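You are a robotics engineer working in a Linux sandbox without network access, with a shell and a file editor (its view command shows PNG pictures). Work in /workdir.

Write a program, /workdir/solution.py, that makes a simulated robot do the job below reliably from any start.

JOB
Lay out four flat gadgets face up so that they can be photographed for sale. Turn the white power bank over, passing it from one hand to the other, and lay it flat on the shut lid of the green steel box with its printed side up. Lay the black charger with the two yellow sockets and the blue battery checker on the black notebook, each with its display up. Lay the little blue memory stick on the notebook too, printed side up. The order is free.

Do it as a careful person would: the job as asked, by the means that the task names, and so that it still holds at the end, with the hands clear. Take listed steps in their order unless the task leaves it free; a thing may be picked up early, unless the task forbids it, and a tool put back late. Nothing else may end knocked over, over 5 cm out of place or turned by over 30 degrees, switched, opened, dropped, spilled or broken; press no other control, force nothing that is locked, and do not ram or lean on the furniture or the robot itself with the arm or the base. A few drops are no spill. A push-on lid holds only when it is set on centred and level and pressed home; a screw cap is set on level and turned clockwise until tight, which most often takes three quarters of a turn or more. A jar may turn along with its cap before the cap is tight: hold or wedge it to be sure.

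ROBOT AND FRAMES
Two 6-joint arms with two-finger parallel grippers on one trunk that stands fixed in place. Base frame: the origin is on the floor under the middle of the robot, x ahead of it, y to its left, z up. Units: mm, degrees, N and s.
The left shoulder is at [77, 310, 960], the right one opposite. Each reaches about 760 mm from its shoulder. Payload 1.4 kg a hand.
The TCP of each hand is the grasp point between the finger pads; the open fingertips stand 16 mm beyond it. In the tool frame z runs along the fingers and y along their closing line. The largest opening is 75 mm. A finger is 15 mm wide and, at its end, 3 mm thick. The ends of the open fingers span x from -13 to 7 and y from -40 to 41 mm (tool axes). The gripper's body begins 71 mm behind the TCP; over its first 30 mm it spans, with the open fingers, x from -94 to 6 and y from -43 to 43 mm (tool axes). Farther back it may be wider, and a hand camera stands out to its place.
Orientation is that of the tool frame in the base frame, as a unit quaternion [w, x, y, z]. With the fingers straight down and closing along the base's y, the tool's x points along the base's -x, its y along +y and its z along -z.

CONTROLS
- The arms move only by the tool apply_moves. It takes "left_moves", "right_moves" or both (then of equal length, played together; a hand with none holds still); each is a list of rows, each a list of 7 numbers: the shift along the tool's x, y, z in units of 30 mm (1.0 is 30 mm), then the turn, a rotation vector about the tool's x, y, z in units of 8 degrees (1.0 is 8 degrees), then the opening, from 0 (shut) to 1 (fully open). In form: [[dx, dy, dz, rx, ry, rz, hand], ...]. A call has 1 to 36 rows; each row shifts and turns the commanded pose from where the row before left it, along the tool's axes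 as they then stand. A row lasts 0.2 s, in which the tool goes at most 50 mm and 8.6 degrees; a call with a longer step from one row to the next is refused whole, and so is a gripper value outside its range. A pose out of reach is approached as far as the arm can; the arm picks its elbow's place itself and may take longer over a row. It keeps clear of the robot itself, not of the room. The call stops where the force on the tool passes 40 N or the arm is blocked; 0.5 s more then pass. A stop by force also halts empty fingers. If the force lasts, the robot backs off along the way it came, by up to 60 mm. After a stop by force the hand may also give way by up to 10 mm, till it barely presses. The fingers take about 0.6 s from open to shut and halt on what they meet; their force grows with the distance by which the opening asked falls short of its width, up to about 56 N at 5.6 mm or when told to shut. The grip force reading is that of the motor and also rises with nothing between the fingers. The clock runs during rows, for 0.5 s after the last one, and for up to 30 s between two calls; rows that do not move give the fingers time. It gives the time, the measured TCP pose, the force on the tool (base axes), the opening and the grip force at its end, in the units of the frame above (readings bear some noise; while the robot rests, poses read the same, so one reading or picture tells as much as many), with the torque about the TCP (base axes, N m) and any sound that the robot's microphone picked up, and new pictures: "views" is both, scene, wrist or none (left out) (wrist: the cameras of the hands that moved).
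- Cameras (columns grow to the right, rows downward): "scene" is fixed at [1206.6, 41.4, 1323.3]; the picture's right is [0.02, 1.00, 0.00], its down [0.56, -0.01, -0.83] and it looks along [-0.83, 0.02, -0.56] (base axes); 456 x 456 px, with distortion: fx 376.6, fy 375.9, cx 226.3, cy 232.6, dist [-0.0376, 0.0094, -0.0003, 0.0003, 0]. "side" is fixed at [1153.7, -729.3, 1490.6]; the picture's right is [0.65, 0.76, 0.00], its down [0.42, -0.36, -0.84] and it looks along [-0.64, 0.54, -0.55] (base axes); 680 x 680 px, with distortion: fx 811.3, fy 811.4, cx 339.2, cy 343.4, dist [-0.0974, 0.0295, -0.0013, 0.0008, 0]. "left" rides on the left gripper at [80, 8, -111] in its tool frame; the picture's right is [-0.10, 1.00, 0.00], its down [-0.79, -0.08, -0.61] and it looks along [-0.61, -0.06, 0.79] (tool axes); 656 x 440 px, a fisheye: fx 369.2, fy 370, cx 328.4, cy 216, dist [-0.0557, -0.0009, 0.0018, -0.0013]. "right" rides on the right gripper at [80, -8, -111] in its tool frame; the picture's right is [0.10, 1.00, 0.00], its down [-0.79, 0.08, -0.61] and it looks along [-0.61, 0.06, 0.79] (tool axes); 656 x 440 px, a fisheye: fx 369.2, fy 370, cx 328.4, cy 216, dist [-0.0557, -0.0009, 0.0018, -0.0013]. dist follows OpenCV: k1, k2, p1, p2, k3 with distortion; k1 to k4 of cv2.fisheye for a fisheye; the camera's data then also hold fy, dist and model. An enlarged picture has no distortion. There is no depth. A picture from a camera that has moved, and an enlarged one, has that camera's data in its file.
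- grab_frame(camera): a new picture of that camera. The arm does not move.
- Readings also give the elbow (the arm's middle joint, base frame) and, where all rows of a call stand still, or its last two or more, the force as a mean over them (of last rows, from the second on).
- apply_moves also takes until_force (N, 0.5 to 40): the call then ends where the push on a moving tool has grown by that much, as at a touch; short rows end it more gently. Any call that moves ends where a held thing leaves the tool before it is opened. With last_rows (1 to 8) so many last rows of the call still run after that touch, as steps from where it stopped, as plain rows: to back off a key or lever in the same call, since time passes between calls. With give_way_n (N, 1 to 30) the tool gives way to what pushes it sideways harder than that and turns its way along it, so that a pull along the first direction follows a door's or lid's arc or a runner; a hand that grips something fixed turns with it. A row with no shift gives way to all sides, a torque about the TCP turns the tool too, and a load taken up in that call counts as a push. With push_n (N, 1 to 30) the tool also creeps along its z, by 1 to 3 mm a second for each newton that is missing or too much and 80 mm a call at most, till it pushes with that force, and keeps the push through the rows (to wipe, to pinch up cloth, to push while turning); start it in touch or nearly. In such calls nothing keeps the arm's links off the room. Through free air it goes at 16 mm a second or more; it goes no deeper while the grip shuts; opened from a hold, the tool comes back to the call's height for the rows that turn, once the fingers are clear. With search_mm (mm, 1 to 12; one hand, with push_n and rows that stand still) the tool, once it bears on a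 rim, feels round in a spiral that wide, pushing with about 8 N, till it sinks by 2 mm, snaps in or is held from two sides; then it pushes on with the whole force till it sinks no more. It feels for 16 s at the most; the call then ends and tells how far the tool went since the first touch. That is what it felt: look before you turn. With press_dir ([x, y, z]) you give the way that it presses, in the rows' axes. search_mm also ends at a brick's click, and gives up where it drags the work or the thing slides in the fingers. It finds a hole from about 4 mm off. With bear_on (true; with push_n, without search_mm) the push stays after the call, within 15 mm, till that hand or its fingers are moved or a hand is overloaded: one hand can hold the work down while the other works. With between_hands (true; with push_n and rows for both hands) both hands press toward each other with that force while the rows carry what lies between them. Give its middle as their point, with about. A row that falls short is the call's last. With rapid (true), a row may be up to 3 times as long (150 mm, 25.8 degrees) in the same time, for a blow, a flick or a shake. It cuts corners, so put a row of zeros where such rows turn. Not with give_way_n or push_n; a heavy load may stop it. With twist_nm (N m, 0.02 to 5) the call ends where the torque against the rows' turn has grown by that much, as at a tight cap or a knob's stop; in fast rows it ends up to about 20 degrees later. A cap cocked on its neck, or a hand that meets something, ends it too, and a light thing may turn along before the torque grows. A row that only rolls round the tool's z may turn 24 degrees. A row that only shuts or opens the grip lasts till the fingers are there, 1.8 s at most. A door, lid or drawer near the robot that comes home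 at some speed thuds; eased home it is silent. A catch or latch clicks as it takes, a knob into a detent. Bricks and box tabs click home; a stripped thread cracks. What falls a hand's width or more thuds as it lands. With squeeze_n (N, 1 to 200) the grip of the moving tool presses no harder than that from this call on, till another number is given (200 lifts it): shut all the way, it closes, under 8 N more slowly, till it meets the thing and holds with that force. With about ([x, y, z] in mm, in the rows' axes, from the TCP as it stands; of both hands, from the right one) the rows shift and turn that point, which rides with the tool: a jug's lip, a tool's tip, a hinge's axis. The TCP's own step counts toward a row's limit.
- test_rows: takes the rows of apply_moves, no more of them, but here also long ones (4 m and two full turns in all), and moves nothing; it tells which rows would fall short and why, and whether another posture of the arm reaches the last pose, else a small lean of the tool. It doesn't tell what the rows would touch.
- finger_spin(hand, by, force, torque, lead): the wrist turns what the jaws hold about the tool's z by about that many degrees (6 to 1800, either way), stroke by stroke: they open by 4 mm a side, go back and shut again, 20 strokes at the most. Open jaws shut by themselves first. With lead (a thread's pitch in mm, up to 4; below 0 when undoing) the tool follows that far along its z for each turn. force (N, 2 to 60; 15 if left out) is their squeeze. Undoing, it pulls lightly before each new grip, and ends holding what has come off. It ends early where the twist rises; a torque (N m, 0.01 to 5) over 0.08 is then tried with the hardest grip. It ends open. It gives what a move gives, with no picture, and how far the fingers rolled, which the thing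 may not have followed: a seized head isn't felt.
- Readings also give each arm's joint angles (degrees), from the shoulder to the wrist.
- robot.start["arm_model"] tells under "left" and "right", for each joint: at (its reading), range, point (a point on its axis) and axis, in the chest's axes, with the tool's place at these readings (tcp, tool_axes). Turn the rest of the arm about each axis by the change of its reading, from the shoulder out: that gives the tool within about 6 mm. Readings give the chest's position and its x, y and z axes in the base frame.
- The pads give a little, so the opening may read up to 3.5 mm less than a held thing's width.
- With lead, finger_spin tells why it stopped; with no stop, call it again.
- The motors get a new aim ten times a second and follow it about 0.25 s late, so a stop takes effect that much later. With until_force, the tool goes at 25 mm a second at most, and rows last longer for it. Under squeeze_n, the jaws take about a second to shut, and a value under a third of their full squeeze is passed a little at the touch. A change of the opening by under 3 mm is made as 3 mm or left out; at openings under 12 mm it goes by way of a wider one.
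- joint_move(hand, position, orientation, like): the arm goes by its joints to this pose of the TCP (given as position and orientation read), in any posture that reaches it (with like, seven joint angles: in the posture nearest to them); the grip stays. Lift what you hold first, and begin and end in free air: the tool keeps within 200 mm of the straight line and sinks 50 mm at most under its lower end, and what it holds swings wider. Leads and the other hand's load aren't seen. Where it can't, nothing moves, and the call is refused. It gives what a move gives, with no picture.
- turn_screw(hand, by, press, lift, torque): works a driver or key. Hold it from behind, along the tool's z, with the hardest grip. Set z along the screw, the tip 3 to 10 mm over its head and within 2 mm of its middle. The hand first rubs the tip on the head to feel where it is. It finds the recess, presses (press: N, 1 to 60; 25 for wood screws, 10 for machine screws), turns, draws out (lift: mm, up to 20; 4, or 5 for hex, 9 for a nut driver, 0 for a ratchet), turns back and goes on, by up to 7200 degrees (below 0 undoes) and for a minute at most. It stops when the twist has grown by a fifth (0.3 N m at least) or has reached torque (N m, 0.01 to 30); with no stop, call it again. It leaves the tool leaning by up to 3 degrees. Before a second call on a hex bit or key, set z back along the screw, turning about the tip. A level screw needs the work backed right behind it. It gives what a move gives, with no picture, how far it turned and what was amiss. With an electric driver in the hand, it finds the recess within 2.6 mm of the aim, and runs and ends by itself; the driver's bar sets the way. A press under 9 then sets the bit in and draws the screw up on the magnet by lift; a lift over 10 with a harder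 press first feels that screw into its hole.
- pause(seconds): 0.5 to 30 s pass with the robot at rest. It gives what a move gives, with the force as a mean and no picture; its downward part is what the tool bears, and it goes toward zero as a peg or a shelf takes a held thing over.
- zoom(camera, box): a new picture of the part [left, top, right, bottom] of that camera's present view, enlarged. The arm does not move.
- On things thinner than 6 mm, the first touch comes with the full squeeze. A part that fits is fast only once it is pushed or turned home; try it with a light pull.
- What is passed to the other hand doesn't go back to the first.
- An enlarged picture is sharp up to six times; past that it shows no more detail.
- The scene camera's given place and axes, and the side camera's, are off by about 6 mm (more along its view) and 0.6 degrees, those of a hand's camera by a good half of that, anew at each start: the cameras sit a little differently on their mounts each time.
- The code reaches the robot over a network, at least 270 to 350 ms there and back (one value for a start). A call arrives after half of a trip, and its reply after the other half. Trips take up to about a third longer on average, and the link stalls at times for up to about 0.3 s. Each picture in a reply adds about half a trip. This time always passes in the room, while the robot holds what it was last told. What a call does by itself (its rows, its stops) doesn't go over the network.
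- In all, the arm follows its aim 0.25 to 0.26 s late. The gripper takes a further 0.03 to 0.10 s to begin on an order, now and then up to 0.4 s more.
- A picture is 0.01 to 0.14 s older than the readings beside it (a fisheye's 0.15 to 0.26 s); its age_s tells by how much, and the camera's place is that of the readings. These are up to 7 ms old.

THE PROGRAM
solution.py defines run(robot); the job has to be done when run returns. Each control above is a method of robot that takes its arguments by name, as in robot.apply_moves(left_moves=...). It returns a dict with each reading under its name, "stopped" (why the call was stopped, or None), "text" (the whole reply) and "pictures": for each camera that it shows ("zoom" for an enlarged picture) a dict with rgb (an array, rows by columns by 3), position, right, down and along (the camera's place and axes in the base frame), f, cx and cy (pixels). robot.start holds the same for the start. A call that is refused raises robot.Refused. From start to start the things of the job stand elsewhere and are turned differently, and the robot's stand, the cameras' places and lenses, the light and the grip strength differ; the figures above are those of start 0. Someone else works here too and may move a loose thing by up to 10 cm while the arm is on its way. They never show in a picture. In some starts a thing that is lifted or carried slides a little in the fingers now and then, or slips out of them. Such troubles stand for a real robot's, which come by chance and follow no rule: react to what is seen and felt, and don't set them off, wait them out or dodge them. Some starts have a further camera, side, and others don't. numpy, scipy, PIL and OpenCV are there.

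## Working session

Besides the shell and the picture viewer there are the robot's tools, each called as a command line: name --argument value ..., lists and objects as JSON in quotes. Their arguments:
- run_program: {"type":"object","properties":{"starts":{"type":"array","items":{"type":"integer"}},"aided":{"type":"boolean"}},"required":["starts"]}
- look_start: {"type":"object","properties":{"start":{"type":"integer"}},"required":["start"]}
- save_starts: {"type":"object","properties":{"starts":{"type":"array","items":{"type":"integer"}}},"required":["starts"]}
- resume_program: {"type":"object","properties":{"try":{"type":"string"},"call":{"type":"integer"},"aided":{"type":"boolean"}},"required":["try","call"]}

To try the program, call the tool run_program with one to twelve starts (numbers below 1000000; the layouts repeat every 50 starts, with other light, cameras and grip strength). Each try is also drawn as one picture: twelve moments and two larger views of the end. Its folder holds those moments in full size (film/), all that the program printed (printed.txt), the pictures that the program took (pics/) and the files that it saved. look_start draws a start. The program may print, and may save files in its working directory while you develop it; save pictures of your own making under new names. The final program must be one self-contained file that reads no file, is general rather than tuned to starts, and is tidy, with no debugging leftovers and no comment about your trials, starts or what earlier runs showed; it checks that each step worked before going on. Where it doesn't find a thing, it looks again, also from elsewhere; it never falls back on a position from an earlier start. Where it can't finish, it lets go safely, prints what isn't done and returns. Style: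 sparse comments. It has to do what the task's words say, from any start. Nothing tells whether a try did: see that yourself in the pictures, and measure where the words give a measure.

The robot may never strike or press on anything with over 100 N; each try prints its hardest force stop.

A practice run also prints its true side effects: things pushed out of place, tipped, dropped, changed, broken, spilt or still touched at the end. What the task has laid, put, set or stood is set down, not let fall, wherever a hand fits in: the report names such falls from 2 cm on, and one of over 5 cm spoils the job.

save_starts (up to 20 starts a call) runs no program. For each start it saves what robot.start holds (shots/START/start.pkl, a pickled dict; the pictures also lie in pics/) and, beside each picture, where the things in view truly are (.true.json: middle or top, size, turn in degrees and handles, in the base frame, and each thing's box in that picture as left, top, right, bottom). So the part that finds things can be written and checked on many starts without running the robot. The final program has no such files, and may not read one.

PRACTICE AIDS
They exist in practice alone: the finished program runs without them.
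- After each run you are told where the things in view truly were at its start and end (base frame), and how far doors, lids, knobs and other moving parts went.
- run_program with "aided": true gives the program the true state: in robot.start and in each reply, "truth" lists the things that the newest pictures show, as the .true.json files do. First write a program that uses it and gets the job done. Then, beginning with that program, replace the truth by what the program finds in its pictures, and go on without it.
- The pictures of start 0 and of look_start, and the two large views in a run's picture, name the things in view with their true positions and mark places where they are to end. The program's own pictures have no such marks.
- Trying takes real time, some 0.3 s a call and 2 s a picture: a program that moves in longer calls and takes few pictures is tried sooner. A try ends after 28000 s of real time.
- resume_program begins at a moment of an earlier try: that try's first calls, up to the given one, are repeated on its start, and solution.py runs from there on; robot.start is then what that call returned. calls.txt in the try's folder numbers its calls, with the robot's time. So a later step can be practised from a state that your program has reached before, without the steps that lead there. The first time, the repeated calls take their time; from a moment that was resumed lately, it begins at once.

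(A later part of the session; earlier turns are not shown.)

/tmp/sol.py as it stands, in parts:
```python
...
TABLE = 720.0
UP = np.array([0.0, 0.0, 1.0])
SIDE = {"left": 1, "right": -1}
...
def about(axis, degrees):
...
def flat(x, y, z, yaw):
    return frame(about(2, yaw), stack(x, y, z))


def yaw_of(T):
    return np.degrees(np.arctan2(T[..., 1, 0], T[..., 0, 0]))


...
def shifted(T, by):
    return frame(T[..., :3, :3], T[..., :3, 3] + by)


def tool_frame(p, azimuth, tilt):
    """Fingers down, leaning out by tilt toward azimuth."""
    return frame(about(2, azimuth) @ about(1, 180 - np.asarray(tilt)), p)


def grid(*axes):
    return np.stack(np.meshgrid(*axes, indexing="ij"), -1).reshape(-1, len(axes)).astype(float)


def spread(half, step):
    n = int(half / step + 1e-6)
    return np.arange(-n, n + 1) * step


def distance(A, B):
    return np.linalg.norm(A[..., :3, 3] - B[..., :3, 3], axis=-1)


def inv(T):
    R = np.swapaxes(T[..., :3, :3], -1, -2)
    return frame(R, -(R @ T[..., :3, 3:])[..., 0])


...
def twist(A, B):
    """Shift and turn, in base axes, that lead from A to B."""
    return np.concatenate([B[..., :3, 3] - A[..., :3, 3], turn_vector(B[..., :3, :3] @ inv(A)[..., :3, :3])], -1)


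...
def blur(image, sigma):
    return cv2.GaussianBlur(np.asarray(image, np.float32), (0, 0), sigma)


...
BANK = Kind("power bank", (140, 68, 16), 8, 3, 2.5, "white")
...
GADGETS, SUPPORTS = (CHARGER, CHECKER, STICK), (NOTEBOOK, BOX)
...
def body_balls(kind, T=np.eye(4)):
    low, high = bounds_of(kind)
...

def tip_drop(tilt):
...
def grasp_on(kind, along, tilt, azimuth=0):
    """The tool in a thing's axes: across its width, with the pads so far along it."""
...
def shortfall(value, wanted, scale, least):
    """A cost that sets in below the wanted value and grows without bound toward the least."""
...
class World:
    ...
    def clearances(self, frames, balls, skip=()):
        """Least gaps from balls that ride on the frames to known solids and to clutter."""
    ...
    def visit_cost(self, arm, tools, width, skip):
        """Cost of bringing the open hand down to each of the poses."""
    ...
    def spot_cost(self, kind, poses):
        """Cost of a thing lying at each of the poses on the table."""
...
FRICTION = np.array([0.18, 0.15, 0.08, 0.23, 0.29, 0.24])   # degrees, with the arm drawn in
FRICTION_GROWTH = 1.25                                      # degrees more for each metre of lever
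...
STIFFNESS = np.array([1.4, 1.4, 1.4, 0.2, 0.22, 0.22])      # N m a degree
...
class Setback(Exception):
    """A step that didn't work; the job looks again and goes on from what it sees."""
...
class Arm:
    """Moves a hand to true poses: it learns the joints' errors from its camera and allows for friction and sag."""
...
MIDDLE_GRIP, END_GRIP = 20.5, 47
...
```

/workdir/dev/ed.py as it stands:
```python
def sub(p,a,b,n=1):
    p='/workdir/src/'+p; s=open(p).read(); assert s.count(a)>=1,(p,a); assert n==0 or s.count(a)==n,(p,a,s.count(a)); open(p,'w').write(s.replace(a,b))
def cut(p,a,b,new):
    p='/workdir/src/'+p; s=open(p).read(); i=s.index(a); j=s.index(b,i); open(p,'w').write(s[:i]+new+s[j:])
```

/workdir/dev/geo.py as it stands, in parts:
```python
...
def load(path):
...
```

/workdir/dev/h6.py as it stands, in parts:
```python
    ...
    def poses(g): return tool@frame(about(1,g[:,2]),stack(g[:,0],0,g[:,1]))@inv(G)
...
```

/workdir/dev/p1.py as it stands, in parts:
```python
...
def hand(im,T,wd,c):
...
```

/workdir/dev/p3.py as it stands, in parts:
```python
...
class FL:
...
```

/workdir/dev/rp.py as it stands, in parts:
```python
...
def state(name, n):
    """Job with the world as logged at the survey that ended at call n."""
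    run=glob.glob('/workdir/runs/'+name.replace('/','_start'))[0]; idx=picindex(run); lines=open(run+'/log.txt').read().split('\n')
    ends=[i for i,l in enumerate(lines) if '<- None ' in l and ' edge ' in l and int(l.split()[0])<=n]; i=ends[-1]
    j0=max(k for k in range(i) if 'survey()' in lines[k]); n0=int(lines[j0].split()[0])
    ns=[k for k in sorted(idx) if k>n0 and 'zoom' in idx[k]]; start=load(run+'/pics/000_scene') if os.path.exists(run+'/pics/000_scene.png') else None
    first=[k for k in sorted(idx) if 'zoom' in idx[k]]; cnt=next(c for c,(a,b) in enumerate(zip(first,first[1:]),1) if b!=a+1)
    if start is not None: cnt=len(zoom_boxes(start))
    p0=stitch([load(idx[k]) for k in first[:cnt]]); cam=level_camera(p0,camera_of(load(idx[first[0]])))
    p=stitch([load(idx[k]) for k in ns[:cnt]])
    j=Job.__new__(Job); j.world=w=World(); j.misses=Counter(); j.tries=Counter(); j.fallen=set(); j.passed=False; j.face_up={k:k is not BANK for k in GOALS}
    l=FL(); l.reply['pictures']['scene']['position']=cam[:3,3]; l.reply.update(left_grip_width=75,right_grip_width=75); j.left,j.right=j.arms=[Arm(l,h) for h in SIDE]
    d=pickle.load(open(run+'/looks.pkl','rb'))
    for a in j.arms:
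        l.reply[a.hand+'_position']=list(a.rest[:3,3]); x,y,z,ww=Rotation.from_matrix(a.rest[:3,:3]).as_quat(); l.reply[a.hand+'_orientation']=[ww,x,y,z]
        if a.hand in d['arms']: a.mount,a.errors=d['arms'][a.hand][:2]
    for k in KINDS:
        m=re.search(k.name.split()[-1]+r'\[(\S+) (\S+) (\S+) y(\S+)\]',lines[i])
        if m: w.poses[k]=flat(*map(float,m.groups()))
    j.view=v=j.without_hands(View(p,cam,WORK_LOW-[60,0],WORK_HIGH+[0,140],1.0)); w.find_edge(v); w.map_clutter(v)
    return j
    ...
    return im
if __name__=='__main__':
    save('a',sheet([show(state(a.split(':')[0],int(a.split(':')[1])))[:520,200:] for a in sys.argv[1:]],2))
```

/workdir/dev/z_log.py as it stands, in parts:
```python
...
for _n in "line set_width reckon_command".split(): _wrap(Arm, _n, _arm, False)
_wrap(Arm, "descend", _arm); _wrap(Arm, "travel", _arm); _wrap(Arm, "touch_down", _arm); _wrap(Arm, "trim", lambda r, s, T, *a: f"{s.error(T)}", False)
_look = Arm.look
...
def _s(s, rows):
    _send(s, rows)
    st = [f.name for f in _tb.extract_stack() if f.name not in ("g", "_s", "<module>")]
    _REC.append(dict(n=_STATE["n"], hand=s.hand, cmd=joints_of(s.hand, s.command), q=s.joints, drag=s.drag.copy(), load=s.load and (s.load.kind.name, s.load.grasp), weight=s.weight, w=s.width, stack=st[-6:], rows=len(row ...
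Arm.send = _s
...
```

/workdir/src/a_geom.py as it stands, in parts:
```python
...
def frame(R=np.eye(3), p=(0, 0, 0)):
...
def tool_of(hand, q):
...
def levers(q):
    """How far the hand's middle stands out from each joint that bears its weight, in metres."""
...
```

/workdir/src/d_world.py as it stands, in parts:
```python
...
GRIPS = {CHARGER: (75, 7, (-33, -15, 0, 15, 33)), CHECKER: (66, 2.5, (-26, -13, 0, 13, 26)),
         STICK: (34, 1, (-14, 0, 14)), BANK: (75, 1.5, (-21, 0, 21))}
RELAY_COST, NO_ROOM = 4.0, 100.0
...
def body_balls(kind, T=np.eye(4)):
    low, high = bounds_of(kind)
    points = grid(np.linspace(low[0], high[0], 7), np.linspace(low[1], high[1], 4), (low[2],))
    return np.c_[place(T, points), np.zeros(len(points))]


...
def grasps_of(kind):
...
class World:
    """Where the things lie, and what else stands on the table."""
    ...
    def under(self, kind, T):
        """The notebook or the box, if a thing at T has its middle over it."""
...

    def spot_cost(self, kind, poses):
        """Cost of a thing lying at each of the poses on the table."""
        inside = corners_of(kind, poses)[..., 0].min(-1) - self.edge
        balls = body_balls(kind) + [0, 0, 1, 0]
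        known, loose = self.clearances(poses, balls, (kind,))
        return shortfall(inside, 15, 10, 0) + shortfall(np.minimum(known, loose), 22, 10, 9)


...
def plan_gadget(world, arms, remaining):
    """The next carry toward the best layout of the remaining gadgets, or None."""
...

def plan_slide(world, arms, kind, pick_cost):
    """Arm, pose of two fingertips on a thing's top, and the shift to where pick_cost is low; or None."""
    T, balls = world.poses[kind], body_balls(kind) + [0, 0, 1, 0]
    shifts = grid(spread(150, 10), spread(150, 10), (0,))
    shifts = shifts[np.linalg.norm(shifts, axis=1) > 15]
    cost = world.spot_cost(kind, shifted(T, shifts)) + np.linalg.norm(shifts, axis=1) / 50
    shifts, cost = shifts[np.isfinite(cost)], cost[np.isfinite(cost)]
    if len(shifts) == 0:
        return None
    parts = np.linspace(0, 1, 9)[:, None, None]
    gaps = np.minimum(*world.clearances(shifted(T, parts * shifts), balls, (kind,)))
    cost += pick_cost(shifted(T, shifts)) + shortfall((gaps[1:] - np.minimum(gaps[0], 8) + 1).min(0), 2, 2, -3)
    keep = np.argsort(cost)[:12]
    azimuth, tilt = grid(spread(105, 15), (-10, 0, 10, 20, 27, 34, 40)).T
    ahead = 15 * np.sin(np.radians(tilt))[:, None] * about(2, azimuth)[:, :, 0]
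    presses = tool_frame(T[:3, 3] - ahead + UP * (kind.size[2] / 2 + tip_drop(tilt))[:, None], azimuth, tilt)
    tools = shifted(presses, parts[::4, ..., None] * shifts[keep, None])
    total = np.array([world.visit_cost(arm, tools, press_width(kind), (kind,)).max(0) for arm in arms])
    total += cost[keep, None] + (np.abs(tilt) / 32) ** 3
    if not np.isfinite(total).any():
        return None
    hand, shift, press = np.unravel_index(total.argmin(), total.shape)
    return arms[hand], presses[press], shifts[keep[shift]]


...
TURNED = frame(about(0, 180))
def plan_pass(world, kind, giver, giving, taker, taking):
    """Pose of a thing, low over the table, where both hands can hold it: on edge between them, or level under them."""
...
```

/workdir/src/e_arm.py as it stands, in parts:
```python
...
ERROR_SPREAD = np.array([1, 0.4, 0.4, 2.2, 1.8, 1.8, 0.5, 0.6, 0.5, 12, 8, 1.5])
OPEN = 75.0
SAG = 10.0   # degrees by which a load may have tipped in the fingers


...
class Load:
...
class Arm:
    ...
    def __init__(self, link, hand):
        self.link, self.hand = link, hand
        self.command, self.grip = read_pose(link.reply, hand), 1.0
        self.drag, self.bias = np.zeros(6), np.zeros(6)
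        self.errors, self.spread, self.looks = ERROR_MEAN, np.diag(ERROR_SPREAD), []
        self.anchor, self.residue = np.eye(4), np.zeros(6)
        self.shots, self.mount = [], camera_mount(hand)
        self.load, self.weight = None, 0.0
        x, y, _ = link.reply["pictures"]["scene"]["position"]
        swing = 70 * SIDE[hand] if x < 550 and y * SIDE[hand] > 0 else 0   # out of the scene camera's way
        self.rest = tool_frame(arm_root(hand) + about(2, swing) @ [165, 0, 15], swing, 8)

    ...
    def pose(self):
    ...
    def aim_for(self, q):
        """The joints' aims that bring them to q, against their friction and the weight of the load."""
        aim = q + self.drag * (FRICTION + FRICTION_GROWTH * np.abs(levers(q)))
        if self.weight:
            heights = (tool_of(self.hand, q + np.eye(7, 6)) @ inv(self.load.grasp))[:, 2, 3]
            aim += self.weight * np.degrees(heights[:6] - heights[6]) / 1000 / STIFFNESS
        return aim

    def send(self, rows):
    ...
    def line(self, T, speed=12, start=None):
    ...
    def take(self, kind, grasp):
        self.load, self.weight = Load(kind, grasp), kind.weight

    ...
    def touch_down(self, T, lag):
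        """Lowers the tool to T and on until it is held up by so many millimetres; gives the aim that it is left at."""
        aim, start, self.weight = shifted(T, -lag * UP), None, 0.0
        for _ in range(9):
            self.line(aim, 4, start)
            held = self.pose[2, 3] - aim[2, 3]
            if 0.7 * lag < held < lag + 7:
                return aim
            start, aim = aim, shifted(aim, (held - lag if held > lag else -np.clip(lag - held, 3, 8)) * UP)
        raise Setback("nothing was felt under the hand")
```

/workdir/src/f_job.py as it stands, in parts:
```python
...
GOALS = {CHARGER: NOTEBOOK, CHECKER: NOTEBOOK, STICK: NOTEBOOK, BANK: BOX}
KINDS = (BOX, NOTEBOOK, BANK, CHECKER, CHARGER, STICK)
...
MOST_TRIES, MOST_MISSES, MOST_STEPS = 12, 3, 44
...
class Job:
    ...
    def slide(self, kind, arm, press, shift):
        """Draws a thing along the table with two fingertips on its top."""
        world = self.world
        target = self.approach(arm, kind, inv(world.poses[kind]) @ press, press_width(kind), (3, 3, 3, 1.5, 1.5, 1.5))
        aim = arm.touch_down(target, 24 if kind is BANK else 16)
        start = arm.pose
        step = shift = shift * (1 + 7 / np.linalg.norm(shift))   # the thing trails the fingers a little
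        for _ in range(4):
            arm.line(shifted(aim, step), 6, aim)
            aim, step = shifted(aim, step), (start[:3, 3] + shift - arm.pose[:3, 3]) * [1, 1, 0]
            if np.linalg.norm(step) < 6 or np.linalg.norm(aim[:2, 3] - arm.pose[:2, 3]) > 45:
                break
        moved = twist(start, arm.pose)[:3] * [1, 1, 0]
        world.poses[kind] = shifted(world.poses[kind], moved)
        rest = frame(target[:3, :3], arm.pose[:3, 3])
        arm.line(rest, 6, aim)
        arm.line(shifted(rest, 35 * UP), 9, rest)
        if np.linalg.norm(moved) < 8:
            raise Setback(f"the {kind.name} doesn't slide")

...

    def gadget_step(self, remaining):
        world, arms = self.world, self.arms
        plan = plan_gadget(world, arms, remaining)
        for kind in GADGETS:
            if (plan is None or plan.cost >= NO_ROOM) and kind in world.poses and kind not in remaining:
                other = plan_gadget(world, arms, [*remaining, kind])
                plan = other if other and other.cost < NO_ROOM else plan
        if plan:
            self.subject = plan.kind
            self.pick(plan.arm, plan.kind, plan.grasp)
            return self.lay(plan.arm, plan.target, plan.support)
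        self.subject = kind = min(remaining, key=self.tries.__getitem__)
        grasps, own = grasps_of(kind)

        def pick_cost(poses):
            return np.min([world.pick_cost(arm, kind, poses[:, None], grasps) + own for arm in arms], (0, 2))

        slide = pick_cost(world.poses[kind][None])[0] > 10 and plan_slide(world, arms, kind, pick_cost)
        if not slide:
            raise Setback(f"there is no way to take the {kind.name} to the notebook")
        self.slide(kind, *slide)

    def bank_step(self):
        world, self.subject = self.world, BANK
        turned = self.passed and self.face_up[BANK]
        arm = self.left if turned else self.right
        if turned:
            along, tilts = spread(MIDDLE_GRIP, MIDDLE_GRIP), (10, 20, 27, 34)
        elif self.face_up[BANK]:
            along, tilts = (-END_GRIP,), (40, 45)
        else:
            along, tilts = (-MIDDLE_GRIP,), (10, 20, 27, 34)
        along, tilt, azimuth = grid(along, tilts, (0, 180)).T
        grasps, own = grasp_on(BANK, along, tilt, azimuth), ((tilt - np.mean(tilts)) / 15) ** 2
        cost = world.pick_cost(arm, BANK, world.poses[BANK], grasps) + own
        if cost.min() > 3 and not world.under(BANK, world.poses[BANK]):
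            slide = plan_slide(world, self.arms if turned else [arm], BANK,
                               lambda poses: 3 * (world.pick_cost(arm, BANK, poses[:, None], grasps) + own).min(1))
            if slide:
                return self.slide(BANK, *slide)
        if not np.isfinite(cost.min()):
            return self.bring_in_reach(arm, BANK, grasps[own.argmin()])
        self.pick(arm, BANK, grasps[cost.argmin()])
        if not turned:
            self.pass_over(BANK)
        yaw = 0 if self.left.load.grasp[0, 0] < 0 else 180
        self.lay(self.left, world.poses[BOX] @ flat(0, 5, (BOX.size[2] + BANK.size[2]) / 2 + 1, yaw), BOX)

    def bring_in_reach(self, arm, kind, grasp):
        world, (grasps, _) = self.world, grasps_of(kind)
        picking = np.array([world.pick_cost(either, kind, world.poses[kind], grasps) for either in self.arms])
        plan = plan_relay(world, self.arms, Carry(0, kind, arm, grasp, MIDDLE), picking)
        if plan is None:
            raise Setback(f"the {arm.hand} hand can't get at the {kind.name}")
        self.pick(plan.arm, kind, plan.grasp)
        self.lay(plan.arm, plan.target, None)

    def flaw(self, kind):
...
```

View /workdir/v/a.png

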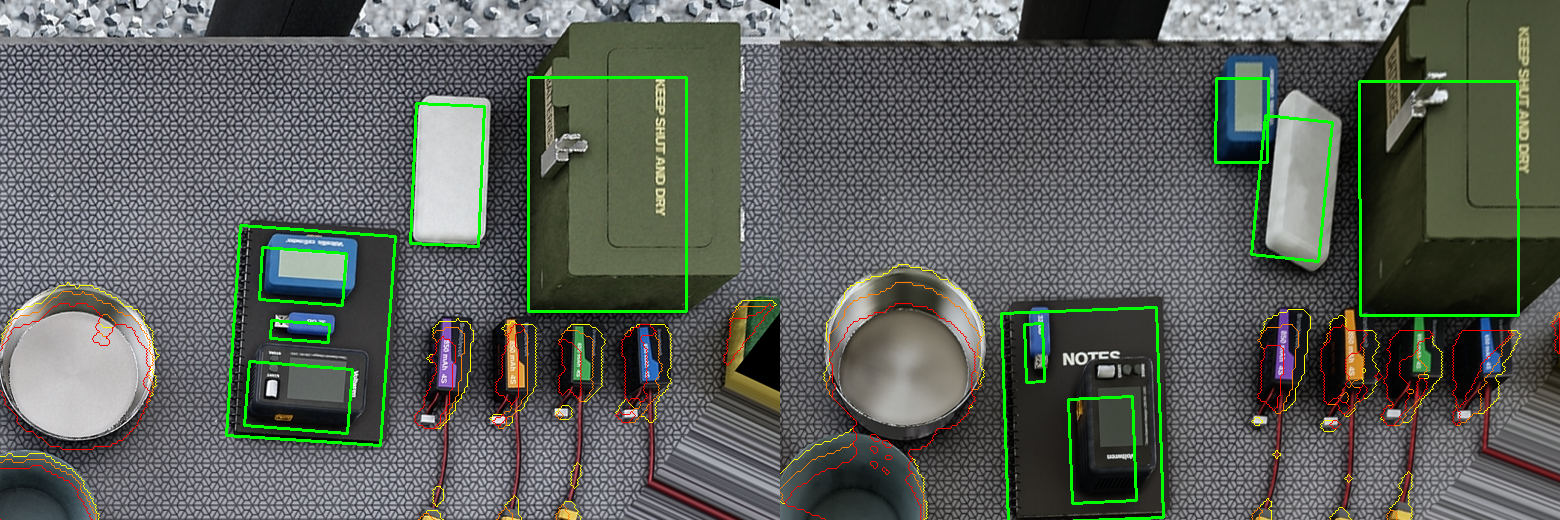

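```bash
cd /workdir/dev; cat > t17.py <<'E'
from rp import *
j=state('024/218',int(sys.argv[1])); w=j.world; arm=j.right; kind=BANK
along, tilts = (-MIDDLE_GRIP,), (10, 20, 27, 34)
along, tilt, azimuth = grid(along, tilts, (0, 180)).T
grasps, own = grasp_on(BANK, along, tilt, azimuth), ((tilt - np.mean(tilts)) / 15) ** 2
pick_cost=lambda poses: 3 * (w.pick_cost(arm, BANK, poses[:, None], grasps) + own).min(1)
T, balls = w.poses[kind], body_balls(kind) + [0, 0, 1, 0]
shifts = grid(spread(150, 10), spread(150, 10), (0,))
np.set_printoptions(linewidth=250,precision=0,suppress=True,threshold=100000)
sp=w.spot_cost(kind, shifted(T, shifts)); pc=pick_cost(shifted(T,shifts))
parts = np.linspace(0, 1, 9)[:, None, None]
gaps = np.minimum(*w.clearances(shifted(T, parts * shifts), balls, (kind,))); pth=shortfall((gaps[1:] - np.minimum(gaps[0], 8) + 1).min(0), 2, 2, -3)
def pr(a):
    for r in a.reshape(31,31)[4:24,:18]: print(' '.join('  .' if not np.isfinite(x) else '%3d'%min(x,999) for x in r))
    print()
pr(sp+pth); pr(pc)
azimuth, tilt = grid(spread(105, 15), (-10, 0, 10, 20, 27, 34, 40)).T
ahead = 15 * np.sin(np.radians(tilt))[:, None] * about(2, azimuth)[:, :, 0]
presses = tool_frame(T[:3, 3] - ahead + UP * (kind.size[2] / 2 + tip_drop(tilt))[:, None], azimuth, tilt)
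for a in j.arms: print(w.visit_cost(a,presses,34,(kind,)).reshape(15,7).T)
E
python3 t17.py 167
```

```text
  .   .   .   .   .   .   .   .   .   .   .   .   .   .   .   .   .   .
  .   .   .   .   .   .   .   .   .   .   .   .   .   .   .   .   .   .
  .   .   .   .   .   .   .   .   .   .   .   .   .   .   .   .   .   .
  .   .   .   .   .   .   .   .   .   .   .   .   .   .   .   .   .   .
  .   .   .   .   .   .   .   .   .   .   .   .   .   .   .   .   .   .
  .   .   .   .   .   .   .   .   .   .   .   .   .   .   .   .   .   .
  .   .   .   .   .   .  28   7   6   5   3   0   0   0   0   0   0   0
  .   .   .   .   .   .   .   .   .   .  26   2   0   0   0   0   0   0
  .   .   .   .   .   .   .   .   .   .   .  21   3   0   0   0   0   0
  .   .   .   .   .   .   .   .   .   .   .   .   .   4   0   0   0   0
  .   .   .   .   .   .   .   .   .   .   .   .   .   .   .   0   0   0
  .   .   .   .   .   .   .   .   .   .   .   .   .   .   .   0   0   0
  .   .   .   .   .   .   .   .   .   .   .   .   .   .   .   0   0   0
  .   .   .   .   .   .   .   .   .   .   .   .   .   .   .   0   0   0
  .   .   .   .   .   .   .   .   .   .   .   .   .   .   .   0   0   0
  .   .   .   .   .   .   .   .   .   .   .   .   .   .   .   0   0   0
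  .   .   .   .   .   .   .   .   .   .   .   .   .   .   .   0   0   0
  .   .   .   .   .   .   .   .   .   .   .   .   .   .   .   1   0   0
  .   .   .   .   .   .   .   .   .   .   .   .   .   .   .   .   .   .
  .   .   .   .   .   .   .   .   .   .   .   .   .   .   .   .   .   .

  .   .   .   .   .   .   .   .   .   .   .  52  35  29  25  23   .   .
  .   .   .   .   .   .   .   .   .   .   .   .   .  36  21  20   .   .
  .   .   .   .   .   .   .   .   .   .   .   .   .   .   .  41   .   .
  .   .   .   .   .   .   .   .   .   .   .   .   .   .   .   .   .   .
  .   .   .   .   .   .   .   .   .   .   .   .   .   .   .   .   .   .
  .   .   .   .   .   .   .   .   .   .   .   .   .   .   .   .   .   .
  .   .   .   .   .   .   .   .   .   .   .   .   .   .   .   .   .   .
  .   .   .   .   .   .   .   .   .   .   .   .   .   .   .   .   .   .
  .   .   .   .   .   .   .   .   .   .   .   .   .   .   .   .   .   .
  .   .   .   .   .   .   .   .   .   .   .   .   .   .   .   .   .   .
  2   2   2   2   2   2   2   2   2   2   2   2   2   2   2  71   .   .
  2   2   2   2   2   2   2   2   2   2   2   2   2   2   9   .   .   .
  1   1   1   1   1   1   1   1   1   1   1   1   1   1   4   .   .   .
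  0   0   0   0   0   0   0   0   0   0   0   0   0   0  11   .   .   .
  0   0   0   0   0   0   0   0   0   0   0   0   0   0  12   .   .   .
  0   0   0   0   0   0   0   0   0   0   0   0   0   0  24   .   .   .
  0   0   0   0   0   0   0   0   0   0   0   0   0   0  14   .   .   .
  1   0   0   0   0   0   0   0   0   0   0   0   0   0  14   .   .   .
  .   .  68  52  35  22  15  11   8   6   4   3   2   1  12   .   .   .
  .   .   .   .   .   .   .   .   .   .   .   .   .   .  31  19  38   .

[[ 0.  0.  0.  0.  0.  0.  0.  0.  6. inf inf inf inf inf inf]
 [ 0.  0.  0.  0.  0.  0.  0.  0.  2. inf inf inf inf inf inf]
 [ 0.  0.  0.  0.  0.  0.  0.  0.  0.  3. 17. 11.  0. inf inf]
 [inf inf  0.  0.  1.  0.  0.  0.  0.  0.  0.  0. inf inf inf]
 [inf inf inf inf inf  6.  0.  1.  0.  0.  0.  0. inf inf inf]
 [inf inf inf inf inf inf inf inf inf  0.  0.  0. inf inf inf]
 [inf inf inf inf inf inf inf inf inf  1.  0. inf inf inf inf]]
[[inf inf inf  0.  0.  0.  0. inf inf inf inf inf inf inf inf]
 [inf inf inf  0.  0.  0.  0.  0.  2. inf inf inf inf inf inf]
 [inf inf inf  0.  0.  0.  0.  0.  0.  3. 17. 11.  0.  4. 38.]
 [inf inf inf 10.  1.  0.  0.  0.  0.  0.  0.  0.  0.  0.  0.]
 [inf inf inf inf inf  6.  0.  1.  0.  0.  0.  0.  0.  0.  0.]
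 [inf inf inf inf inf inf inf inf inf  0.  0.  0.  0.  0.  0.]
 [inf inf inf inf inf inf inf inf inf  1.  0.  0.  0.  0.  0.]]
```

```bash
cd /workdir/dev; cat ../src/a_geom.py | sed -n 95,162p; cat > t18.py <<'E'
from lib import *
np.set_printoptions(precision=1,suppress=True,linewidth=200)
tip=frame(p=(0,0,15))
for run in sorted(glob.glob('/workdir/runs/02[2-4]*')):
    if not os.path.exists(run+'/rec.pkl'): continue
    rec=pickle.load(open(run+'/rec.pkl','rb')); prev=None
    for r in rec:
        st=r['stack']
        if 'slide' in st and ('touch_down' in st or st[-3:]==['slide','line','follow']):
            q=r['q']; P=(tool_of(r['hand'],q+np.eye(7,6))@tip)[:,:3,3]; J=np.degrees(P[:6]-P[6])/1000
            e=r['cmd']-q-r['drag']*(FRICTION + FRICTION_GROWTH * np.abs(levers(q)))
            F=np.linalg.lstsq(J/STIFFNESS[:,None],e,rcond=None)[0]; res=e-J@F/STIFFNESS
            mv=P[6]-prev if prev is not None and 'touch_down' not in st else np.zeros(3); prev=P[6]
            if F[2]<-1.5: print(run[-3:],r['n'],'w%.0f'%r['w'],'T' if 'touch_down' in st else ' ','F',F,'lat %.1f'%np.hypot(*F[:2]),'moved',mv[:2],'res %.1f'%np.abs(res).max())
E
python3 t18.py | head -70
```

```text
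    return np.array([60.0, 300.0 * SIDE[hand], 960.0])


def joints_of(hand, T):
    R = T[..., :3, :3]
    w = T[..., :3, 3] - R @ WRIST - arm_root(hand)
    swing = np.degrees(np.arctan2(w[..., 1], w[..., 0]))
    M = about(2, -swing) @ R @ FLANGE.T
    pitch = np.arctan2(-M[..., 2, 0], M[..., 0, 0])
    out = np.hypot(w[..., 0], w[..., 1]) - SHOULDER - PALM * np.cos(pitch)
    rise = w[..., 2] + PALM * np.sin(pitch)
    cosine = (out ** 2 + rise ** 2 - UPPER_ARM ** 2 - FOREARM ** 2) / (2 * UPPER_ARM * FOREARM)
    bend = np.arccos(np.clip(cosine, -1, 1))
    lift = np.degrees(np.arctan2(out, rise) - np.arctan2(FOREARM * np.sin(bend), UPPER_ARM + FOREARM * np.cos(bend)))
    elbow = np.degrees(bend) + FOREARM_BEND
    return stack(swing, lift, elbow, np.degrees(pitch) + 90 - lift - elbow,
                 np.degrees(np.arcsin(np.clip(M[..., 1, 0], -1, 1))),
                 np.degrees(np.arctan2(-M[..., 1, 2], M[..., 1, 1])))


def tool_of(hand, q):
    swing, lift, elbow, wrist, yaw, roll = np.moveaxis(q, -1, 0)
    angles = np.radians(stack(lift, lift + elbow - FOREARM_BEND, lift + elbow + wrist))
    lengths = np.array([UPPER_ARM, FOREARM, PALM])
    w = stack(SHOULDER + np.sin(angles) @ lengths, 0, np.cos(angles) @ lengths)
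    R = about(2, swing) @ about(1, lift + elbow + wrist - 90) @ about(2, yaw) @ about(0, roll) @ FLANGE
    return frame(R, arm_root(hand) + (about(2, swing) @ w[..., None])[..., 0] + R @ WRIST)


def joint_room(q):
    """Degrees left to the nearest joint limit; a stretched elbow counts as one."""
    return np.minimum((q - JOINT_LOW) * [1, 1, 0.4, 1, 1, 1] - [0, 0, 4, 0, 0, 0], JOINT_HIGH - q).min(-1)


def levers(q):
    """How far the hand's middle stands out from each joint that bears its weight, in metres."""
    lift, elbow, wrist = np.moveaxis(np.radians(q[..., 1:4]), -1, 0)
    hand = (PALM + 66) * np.sin(lift + elbow + wrist)
    fore = hand + FOREARM * np.sin(lift + elbow - np.radians(FOREARM_BEND))
    return stack(0, fore + UPPER_ARM * np.sin(lift), fore, hand, 0, 0) / 1000


def read_pose(reply, hand):
    w, x, y, z = reply[hand + "_orientation"]
    return frame(Rotation.from_quat([x, y, z, w]).as_matrix(), reply[hand + "_position"])


def rows_between(poses, grip):
    steps = np.linalg.norm(twist(poses[:-1], poses[1:]).reshape(-1, 2, 3), axis=2)
    counts = 1 + (steps / [48, 8.3]).max(1).astype(int)
    poses = np.concatenate([poses[:1], *(between(a, b, np.arange(1, n + 1) / n)
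                                         for a, b, n in zip(poses, poses[1:], counts))])
    steps = inv(poses[:-1]) @ poses[1:]
    return np.c_[steps[:, :3, 3] / 30, turn_vector(steps[:, :3, :3]) / 8, np.full(len(steps), grip)].tolist()


def between(A, B, s):
    s = np.asarray(s)[:, None]
    return frame(A[:3, :3] @ turn(s * turn_vector(A[:3, :3].T @ B[:3, :3])), A[:3, 3] + s * (B[:3, 3] - A[:3, 3]))


def twist(A, B):
    """Shift and turn, in base axes, that lead from A to B."""
    return np.concatenate([B[..., :3, 3] - A[..., :3, 3], turn_vector(B[..., :3, :3] @ inv(A)[..., :3, :3])], -1)


def twisted(T, by):
    return frame(turn(by[..., 3:]) @ T[..., :3, :3], T[..., :3, 3] + by[..., :3])
156 123 w34 T F [ 0.9  2.8 -6.7] lat 3.0 moved [0. 0.] res 0.5
156 124 w34   F [-1.2 -1.1 -4.8] lat 1.6 moved [-6.8 -7.6] res 0.5
156 125 w34   F [-1.3 -1.9 -5. ] lat 2.3 moved [-15.1 -13.1] res 0.8
160 97 w34 T F [ 0.6  2.3 -5.9] lat 2.4 moved [0. 0.] res 0.5
160 98 w34   F [ 1.  -1.7 -4.5] lat 2.0 moved [ 3.2 -8.7] res 0.4
160 99 w34   F [ 0.7 -2.2 -4.4] lat 2.3 moved [  0.4 -17.2] res 0.4
165 99 w35 T F [ 1.2  2.7 -7. ] lat 2.9 moved [0. 0.] res 0.4
165 100 w35   F [ 0.3 -2.1 -3.7] lat 2.1 moved [  6.  -25.9] res 0.1
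165 101 w35   F [-0.1 -2.4 -3.8] lat 2.4 moved [ -2.6 -19.4] res 0.4
169 91 w34 T F [ 1.2  3.  -9.2] lat 3.2 moved [0. 0.] res 0.5
169 92 w34   F [ 2.  -2.4 -7. ] lat 3.1 moved [ 4.9 -9.4] res 0.8
169 93 w34   F [ 0.9 -2.9 -6.9] lat 3.0 moved [  3.2 -25. ] res 0.5
169 94 w33   F [ 0.3 -3.1 -6.7] lat 3.2 moved [-1.2  0. ] res 0.5
170 92 w34 T F [ 1.4  3.3 -7.7] lat 3.5 moved [0. 0.] res 0.3
170 93 w34   F [ 1.8 -1.4 -6.4] lat 2.2 moved [  6.2 -13. ] res 0.9
170 94 w34   F [ 1.2 -1.6 -6.6] lat 2.0 moved [  1.6 -22.9] res 0.9
170 95 w34   F [ 1.  -1.8 -6.5] lat 2.0 moved [-1.   0.7] res 1.5
171 98 w34 T F [ 1.9  2.8 -6.6] lat 3.4 moved [0. 0.] res 0.6
171 99 w34   F [ 1.7 -1.8 -4.5] lat 2.5 moved [  6.  -12.3] res 1.1
171 100 w34   F [ 0.8 -2.6 -4.1] lat 2.7 moved [  0.8 -23.3] res 0.5
172 95 w34 T F [ 2.7  2.  -8. ] lat 3.4 moved [0. 0.] res 0.4
172 96 w34   F [-1.1 -1.5 -4.7] lat 1.9 moved [-1.2 -0. ] res 0.3
172 97 w34   F [-1.7 -1.6 -5. ] lat 2.3 moved [-18.3 -20.6] res 0.2
173 121 w34 T F [ 2.   2.5 -5.7] lat 3.2 moved [0. 0.] res 0.4
173 122 w34   F [ 1.3 -1.7 -3.3] lat 2.1 moved [ 32.4 -22.5] res 0.7
173 123 w34   F [ 0.8 -2.3 -3.1] lat 2.4 moved [  7.1 -10.7] res 0.5
174 122 w34 T F [ 1.7  1.8 -6.4] lat 2.5 moved [0. 0.] res 0.6
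174 123 w34   F [-2.8 -1.2 -2.6] lat 3.1 moved [-6.9  0.1] res 0.6
174 124 w34   F [-2.7 -1.3 -2.8] lat 3.0 moved [-17.4 -11.2] res 0.6
175 105 w34 T F [ 1.5  3.2 -6.8] lat 3.5 moved [0. 0.] res 0.3
175 106 w33   F [-1.2 -1.6 -4.4] lat 2.0 moved [-2.5 -6.4] res 0.4
175 107 w33   F [-1.5 -2.  -4.5] lat 2.5 moved [-20.6 -16.2] res 0.4
176 91 w34 T F [ 1.3  1.2 -4.8] lat 1.8 moved [0. 0.] res 0.5
176 92 w34   F [-1.4 -1.5 -2.2] lat 2.0 moved [-23.7 -24.9] res 0.3
176 93 w34   F [-1.4 -1.5 -2.4] lat 2.1 moved [-10.   -9.9] res 0.2
177 104 w34 T F [ 0.4  3.  -9.2] lat 3.0 moved [0. 0.] res 0.5
177 105 w34   F [-0.5 -1.2 -6.9] lat 1.3 moved [ 1.3 -3. ] res 0.3
177 106 w34   F [-1.2 -2.6 -6.2] lat 2.8 moved [ -5.2 -13.5] res 0.2
177 107 w34   F [-1.4 -2.5 -6.6] lat 2.9 moved [-6.5 -8.5] res 0.5
173 124 w34 T F [ 1.3  1.7 -5.1] lat 2.1 moved [0. 0.] res 0.5
173 125 w34   F [-1.7 -1.7 -2.5] lat 2.4 moved [-13.1 -11.2] res 0.3
173 126 w34   F [-1.9 -1.9 -2.2] lat 2.7 moved [-10.6 -11.8] res 0.1
178 129 w34 T F [ 1.1  1.8 -5.3] lat 2.1 moved [0. 0.] res 0.5
178 130 w34 T F [ 1.6  2.4 -7.9] lat 2.9 moved [0. 0.] res 0.4
178 131 w34   F [-1.2 -0.5 -6. ] lat 1.3 moved [ 0.4 -2. ] res 0.6
178 132 w34   F [-1.8 -1.1 -6.2] lat 2.1 moved [-18.1 -15.6] res 0.4
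178 133 w34   F [-1.9 -1.1 -6.3] lat 2.2 moved [-5.  -5.4] res 0.3
179 109 w34 T F [ 1.9  1.5 -5.3] lat 2.5 moved [0. 0.] res 0.4
179 110 w34   F [-1.4 -1.2 -2.3] lat 1.9 moved [-9.2 -9.8] res 0.5
179 111 w34   F [-1.9 -1.6 -2.5] lat 2.5 moved [-15.  -14.8] res 0.9
200 121 w35 T F [ 2.2  2.3 -6.5] lat 3.2 moved [0. 0.] res 0.2
200 122 w35   F [-1.2 -1.4 -3.3] lat 1.9 moved [-4.9 -4.9] res 0.3
200 123 w35   F [-1.5 -1.8 -3.4] lat 2.3 moved [-17.6 -18.7] res 0.6
201 184 w34 T F [ 1.8  2.3 -6.3] lat 2.9 moved [0. 0.] res 0.4
201 185 w34   F [-1.7 -1.4 -2.9] lat 2.2 moved [-11.   -9.8] res 0.3
201 186 w34   F [-1.9 -1.4 -3. ] lat 2.3 moved [-11.2 -13.4] res 0.2
202 92 w34 T F [ 0.6  3.  -7.7] lat 3.1 moved [0. 0.] res 0.6
202 93 w34   F [ 1.1 -1.6 -5.8] lat 2.0 moved [ 3.7 -2.7] res 0.4
202 94 w34   F [ 0.6 -2.1 -5.9] lat 2.2 moved [  2.1 -21.9] res 0.4
203 104 w35 T F [ 2.1  2.  -6.2] lat 2.9 moved [0. 0.] res 0.3
203 105 w34   F [-1.5 -1.6 -2.7] lat 2.2 moved [-10.4  -8.2] res 0.4
203 106 w34   F [-1.6 -1.3 -3.2] lat 2.1 moved [-13.  -15.3] res 0.3
204 112 w34 T F [ 2.3  1.9 -6.8] lat 3.0 moved [0. 0.] res 0.3
204 113 w33   F [-1.5 -1.7 -3.7] lat 2.3 moved [-4.7 -2.8] res 0.4
204 114 w33   F [-1.6 -1.7 -4. ] lat 2.4 moved [-16.2 -18.7] res 0.2
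205 91 w34 T F [ 0.9  3.7 -8.9] lat 3.8 moved [0. 0.] res 0.7
205 92 w34   F [ 1.9 -0.9 -7.4] lat 2.2 moved [ 3.  -3.9] res 0.9
205 93 w34   F [ 1.3 -2.4 -6.9] lat 2.7 moved [  4.  -17.5] res 0.8
205 94 w34   F [ 0.7 -2.7 -6.6] lat 2.8 moved [-0.7 -2.7] res 0.4
206 92 w34 T F [ 0.7  2.9 -6. ] lat 3.0 moved [0. 0.] res 0.3Exception ignored on flushing sys.stdout:
BrokenPipeError: [Errno 32] Broken pipe
```

```bash
cd /workdir/dev; grep -n "weight" ../src/*.py z_log.py | grep -v "weights\|c_things\|b_camera\|a_geom"; python3 - <<'E'
from ed import *
sub('e_arm.py',"self.load, self.weight = None, 0.0\n        x, y, _","self.load, self.force = None, np.zeros(3)   # what the hand is to exert on its load, or with its fingertips\n        x, y, _")
sub('e_arm.py','''        """The joints' aims that bring them to q, against their friction and the weight of the load."""
        aim = q + self.drag * (FRICTION + FRICTION_GROWTH * np.abs(levers(q)))
        if self.weight:
            heights = (tool_of(self.hand, q + np.eye(7, 6)) @ inv(self.load.grasp))[:, 2, 3]
            aim += self.weight * np.degrees(heights[:6] - heights[6]) / 1000 / STIFFNESS
        return aim
''','''        """The joints' aims that bring them to q, against their friction and with the wanted force."""
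        point = inv(self.load.grasp) if self.load else frame(p=15 * UP)
        places = (tool_of(self.hand, q + np.eye(7, 6)) @ point)[:, :3, 3]
        torques = np.degrees(places[:6] - places[6]) @ self.force / 1000
        return q + self.drag * (FRICTION + FRICTION_GROWTH * np.abs(levers(q))) + torques / STIFFNESS
''')
sub('e_arm.py',"self.load, self.weight = Load(kind, grasp), kind.weight","self.load, self.force = Load(kind, grasp), kind.weight * UP")
sub('e_arm.py',"self.load, self.weight = None, 0.0\n        self.set_width","self.load, self.force = None, np.zeros(3)\n        self.set_width")
sub('e_arm.py',"aim, start, self.weight = shifted(T, -lag * UP), None, 0.0","aim, start, self.force = shifted(T, -lag * UP), None, np.zeros(3)")
s=open('/workdir/src/e_arm.py').read()
s+='''
    def drag_to(self, T, weight):
        """Presses the fingertips on a thing and draws it along until the tool is at T."""
        try:
            for effort in (0, 1, 1.2, 1.5, 1.9):
                missing = twist(self.pose, T)[:3] * [1, 1, 0]
                if np.linalg.norm(missing) < 3.5:
                    break
                self.force = effort * (0.2 * PRESS + 0.55 * weight) * missing / np.linalg.norm(missing) - PRESS * UP
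                self.line(T if effort else shifted(T, -missing), 6)
        finally:
            self.force = np.zeros(3)
        rest = frame(T[:3, :3], self.pose[:3, 3])
        self.line(rest, 6)
        return rest
'''
open('/workdir/src/e_arm.py','w').write(s)
sub('e_arm.py',"OPEN = 75.0\n","OPEN = 75.0\nPRESS = 5.5  # N on a thing that is drawn along the table\n")
s=open('/workdir/src/f_job.py').read()
a=s.index("        aim = arm.touch_down(target, 24 if kind is BANK else 16)"); b=s.index("        if np.linalg.norm(moved) < 8:")
s=s[:a]+'''        arm.touch_down(target, 6)
        start = frame(target[:3, :3], arm.pose[:3, 3])
        rest = arm.drag_to(shifted(start, shift * (1 + 3 / np.linalg.norm(shift))), kind.weight)
        moved = twist(start, rest)[:3] * [1, 1, 0]
        world.poses[kind] = shifted(world.poses[kind], moved)
        arm.line(shifted(rest, 35 * UP), 9, rest)
'''+s[b:]
open('/workdir/src/f_job.py','w').write(s)
E
sed -i 's/weight=s.weight/force=s.force/' z_log.py; sed -i 's/_wrap(Arm, "descend", _arm);/_wrap(Arm, "descend", _arm); _wrap(Arm, "drag_to", _arm);/' z_log.py; ./mk.sh; grep -n "apply_moves\|zoom" ../runs/024_start218/calls.txt | sed -n '/^10[0-9]/p' | head
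```

```text
../src/e_arm.py:56:        self.load, self.weight = None, 0.0
../src/e_arm.py:140:        """The joints' aims that bring them to q, against their friction and the weight of the load."""
../src/e_arm.py:142:        if self.weight:
../src/e_arm.py:144:            aim += self.weight * np.degrees(heights[:6] - heights[6]) / 1000 / STIFFNESS
../src/e_arm.py:204:        self.load, self.weight = Load(kind, grasp), kind.weight
../src/e_arm.py:207:        self.load, self.weight = None, 0.0
../src/e_arm.py:271:        aim, start, self.weight = shifted(T, -lag * UP), None, 0.0
z_log.py:93:    _REC.append(dict(n=_STATE["n"], hand=s.hand, cmd=joints_of(s.hand, s.command), q=s.joints, drag=s.drag.copy(), load=s.load and (s.load.kind.name, s.load.grasp), weight=s.weight, w=s.width, stack=st[-6:], rows=len(rows)))
1904 solution.py
100:100 154.2 s apply_moves
101:101 156.7 s apply_moves
102:102 160.7 s apply_moves
103:103 161.1 s zoom
104:104 161.6 s zoom
105:105 162.1 s zoom
106:106 162.6 s zoom
107:107 163.1 s zoom
108:108 163.6 s zoom
109:109 164.4 s zoom
```

```bash
cd /workdir/dev; python3 - <<'E'
from ed import *
sub('d_world.py','''    def spot_cost(self, kind, poses):
        """Cost of a thing lying at each of the poses on the table."""''','''    def spot_cost(self, kind, poses, gap=9):
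        """Cost of a thing lying at each of the poses on the table, at least a gap from the others."""''')
sub('d_world.py',"shortfall(np.minimum(known, loose), 22, 10, 9)","shortfall(np.minimum(known, loose), gap + 13, 10, gap)")
sub('d_world.py',"np.linspace(low[0], high[0], 7), np.linspace(low[1], high[1], 4)","np.linspace(low[0], high[0], 11), np.linspace(low[1], high[1], 6)")
sub('d_world.py',"BANK: (75, 1.5, (-21, 0, 21))","BANK: (75, 1.5, (-40, -21, 0, 21, 40))")
s=open('/workdir/src/d_world.py').read()
a=s.index('def plan_slide'); b=s.index("    azimuth, tilt = grid(spread(105, 15)")
s=s[:a]+'''def plan_slide(world, arms, kind, pick_cost):
    """Arm, pose of two fingertips on a thing's top, and the shift to where pick_cost is lower; or None."""
    T, steps = world.poses[kind], spread(150, 10)
    shifts, parts = grid(steps, steps, (0,)), np.linspace(0, 1, 9)[:, None, None]
    lengths, picks = np.linalg.norm(shifts, axis=1), pick_cost(shifted(T, shifts))
    gaps = np.minimum(*world.clearances(shifted(T, parts * shifts), body_balls(kind) + [0, 0, 1, 0], (kind,)))
    cost = picks + blur(np.minimum(picks, 12).reshape(len(steps), -1), 0.8).ravel() + lengths / 50 \\
        + world.spot_cost(kind, shifted(T, shifts), 1) + shortfall((gaps[1:] - np.minimum(gaps[0], 5) + 1).min(0), 2, 2, -3)
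    cost[(lengths < 12) | (picks > 0.7 * picks[lengths.argmin()])] = np.inf
    keep = np.argsort(cost)[:30]
'''+s[b:]
open('/workdir/src/d_world.py','w').write(s)

s=open('/workdir/src/f_job.py').read()
a=s.index('    def gadget_step'); b=s.index("    def bank_step")
s=s[:a]+'''    def gadget_step(self, remaining):
        world, arms = self.world, self.arms
        plan = plan_gadget(world, arms, remaining)
        if plan is None and any(self.free_up(kind) for kind in sorted(remaining, key=self.tries.__getitem__)):
            return
        for kind in GADGETS:
            laid = kind in world.poses and kind not in remaining and self.tries[kind] < MOST_TRIES / 2
            if laid and (plan is None or plan.cost >= NO_ROOM):
                other = plan_gadget(world, arms, [*remaining, kind])
                if other and other.cost < NO_ROOM and distance(other.target, world.poses[other.kind]) > 10:
                    plan = other
        self.subject = plan.kind if plan else min(remaining, key=self.tries.__getitem__)
        if plan is None:
            raise Setback(f"there is no way to take the {self.subject.name} to the notebook")
        self.pick(plan.arm, plan.kind, plan.grasp)
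        self.lay(plan.arm, plan.target, plan.support)

    def free_up(self, kind):
        """Slides a thing that no hand can well take to where one can; tells whether it did."""
        world, (grasps, own), self.subject = self.world, grasps_of(kind), kind

        def pick_cost(poses):
            return np.min([world.pick_cost(arm, kind, poses[:, None], grasps) + own for arm in self.arms], (0, 2))

        slide = pick_cost(world.poses[kind][None])[0] > 10 and plan_slide(world, self.arms, kind, pick_cost)
        if slide:
            self.slide(kind, *slide)
        return bool(slide)

'''+s[b:]
s=s.replace("if cost.min() > 3 and not world.under","if cost.min() > 3 + 2 * self.tries[BANK] and not world.under")
s=s.replace('''        if plan is None:
            raise Setback(f"the {arm.hand} hand can't get at the {kind.name}")
        self.pick(plan.arm, kind, plan.grasp)
        self.lay(plan.arm, plan.target, None)
''','''        if plan:
            self.pick(plan.arm, kind, plan.grasp)
            self.lay(plan.arm, plan.target, None)
        elif not self.free_up(kind):
            raise Setback(f"the {arm.hand} hand can't get at the {kind.name}")
''')
open('/workdir/src/f_job.py','w').write(s)
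E
./mk.sh
cat > sim.py <<'E'
from rp import *
import rp, contextlib, io
from multiprocessing import Pool
def tilt_of(G): return np.degrees(np.arctan2(G[:2,2]@-G[:2,0]/np.linalg.norm(G[:2,0]),-G[2,2]))
class Sim(Job):
    """Planner only: moves are made with noise; the other person and slips act at random."""
    def survey(s):
        pass
    def recover(s):
        for a in s.arms: a.load=None
    def free(s,kind,T,gap=2):
        w=s.world; return np.isfinite(w.spot_cost(kind,T[None],gap))[0]
    def meddle(s,kind):
        if s.rng.random()<s.p_move and not s.moved and not s.world.under(kind,s.world.poses[kind]):
            for _ in range(30):
                a=s.rng.uniform(0,6.28); T=shifted(s.world.poses[kind],s.rng.uniform(25,100)*np.array([np.cos(a),np.sin(a),0]))@flat(0,0,0,s.rng.uniform(-20,20))
                if s.free(kind,T,5): s.world.poses[kind]=T; s.moved=True; s.out.append('MOVED'); raise Setback('moved')
    def pick(s,arm,kind,grasp):
        s.aim=s.world.poses[kind]@grasp; s.meddle(kind); arm.load=Load(kind,grasp); s.out.append('%s:%s%d'%(kind.name[:3],arm.hand[0],round(tilt_of(grasp))))
    def slip(s,arm,target):
        kind=arm.load.kind; w=s.world
        if s.rng.random()<s.p_slip:
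            for _ in range(30):
                u=s.rng.random(); A=w.poses[kind]; T=flat(*(A[:2,3]*(1-u)+target[:2,3]*u+s.rng.normal(0,12,2)),TABLE+kind.size[2]/2,yaw_of(A)+s.rng.normal(0,30))
                if s.free(kind,T): w.poses[kind]=T; s.fallen.add(kind); s.out.append('SLIP'); raise Setback('slip')
    def lay(s,arm,target,support,insist=False):
        kind=arm.load.kind; s.aim=target@arm.load.grasp; s.slip(arm,target)
        s.world.poses[kind]=target@flat(*s.rng.normal(0,3.5,2),0,s.rng.normal(0,1)); s.fallen.discard(kind); arm.load=None
        if not support: s.out.append('relay')
    def slide(s,kind,arm,press,shift):
        s.aim=press; s.meddle(kind); s.world.poses[kind]=shifted(s.world.poses[kind],shift+np.r_[s.rng.normal(0,3,2),0])@flat(0,0,0,s.rng.normal(0,1)); s.out.append('slide:%s%s%s'%(kind.name[:3],arm.hand[0],shift[:2].astype(int).tolist()))
    def pass_over(s,kind):
        right,left=s.right,s.left
        giving = flat(0, 0, 0, 0 if right.load.grasp[0, 0] < 0 else 180) @ right.load.grasp
        if s.face_up[kind]: taking = grasp_on(kind, -1.5 * MIDDLE_GRIP, 36, 180)
        else: giving, taking = TURNED @ giving, grasp_on(kind, MIDDLE_GRIP, 25)
        m=plan_pass(s.world, kind, right, giving, left, taking)
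        if m is None: raise Setback('no pass')
        s.slip(right,m); right.load=None; left.load=Load(kind,taking); s.face_up[kind]=s.passed=True; s.world.poses[kind]=flat(*m[:2,3],TABLE+8,0); s.out.append('pass%d'%m[2,3])
    def note(s,e):
        if str(e) not in('moved','slip'): s.out.append('!'+str(e)[:30])
        if s.aim is not None: s.world.shunned.append(s.aim)
        s.aim=None
def first(name):
    f='/tmp/sim_%s.pkl'%name.replace('/','_')
    if not os.path.exists(f):
        run=glob.glob('/workdir/runs/'+name.replace('/','_start'))[0]
        n=int([l for l in open(run+'/log.txt') if '<- None ' in l and ' edge ' in l][0].split()[0]); j=state(name,n)
        pickle.dump(({k.name:T for k,T in j.world.poses.items()},j.world.clutter,j.world.edge,[a.errors for a in j.arms]),open(f,'wb'))
    return pickle.load(open(f,'rb'))
def trial(a):
    name,seed=a; poses,clutter,edge,errs=first(name)
    s=Sim.__new__(Sim); s.world=w=World(); w.poses={k:poses[k.name] for k in KINDS if k.name in poses}; w.clutter,w.edge=clutter,edge
    s.left,s.right=s.arms=[Arm(FL(),h) for h in SIDE]
    for a,e in zip(s.arms,errs): a.errors=e
    s.face_up={k:k is not BANK for k in GOALS}; s.fallen,s.passed=set(),False; s.tries,s.misses=Counter(),Counter({k:9 for k in KINDS}); s.subject=s.aim=None; s.rough=set()
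    s.rng=np.random.default_rng([seed,int(name[-3:])]); s.out=[]; s.moved=False; s.p_move,s.p_slip=(0.2,0.15) if seed else (0,0); t=time.process_time()
    with contextlib.redirect_stdout(io.StringIO()) as f: s.run()
    return name,seed,f.getvalue().startswith('Done'),s.out,time.process_time()-t
if __name__=='__main__':
    cv2.setNumThreads(1)
    names=[a for a in sys.argv[2:]] or [r[-12:-9]+'/'+r[-3:] for r in sorted(glob.glob('/workdir/runs/02[2-9]_start???')+glob.glob('/workdir/runs/01[89]_start???')) if os.path.exists(r+'/looks.pkl')]
    seeds=eval(sys.argv[1]); bad=0
    for name,seed,ok,out,t in Pool(2).imap(trial,[(n,s) for s in seeds for n in names]):
        bad+=not ok
        if not ok or len(out)>11 or len(names)<8 or any(o[0]=='!' for o in out): print(name,seed,'ok ' if ok else 'BAD',' '.join(out)[:330],'%.0fs'%t,flush=True)
    print(len(names)*len(seeds),'trials',bad,'bad')
E
time python3 sim.py "[0,1,2]" 024/218 024/215
```

```text
1909 solution.py
024/218 0 ok  mem:r10 cha:r-20 che:r-10 slide:powr[-40, -10] pow:r10 pass910 3s
024/215 0 ok  mem:r20 che:r-10 cha:l45 slide:powr[10, -50] pow:r20 pass950 8s
024/218 1 ok  MOVED mem:r-20 SLIP mem:r10 che:r-10 cha:r-20 slide:powr[-40, -10] pow:r10 SLIP pow:r20 pass870 6s
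024/215 1 ok  mem:r20 che:r-10 cha:l45 SLIP cha:r34 slide:powr[10, -50] pow:r20 pass950 8s
024/218 2 ok  mem:r10 che:r-10 cha:r-20 slide:powr[-40, -10] pow:r10 pass910 3s
024/215 2 ok  mem:r20 che:r-10 MOVED cha:r34 slide:powr[10, -50] pow:r20 pass950 8s
6 trials 0 bad
real	0m22.959s
user	0m38.838s
sys	0m0.966s
```

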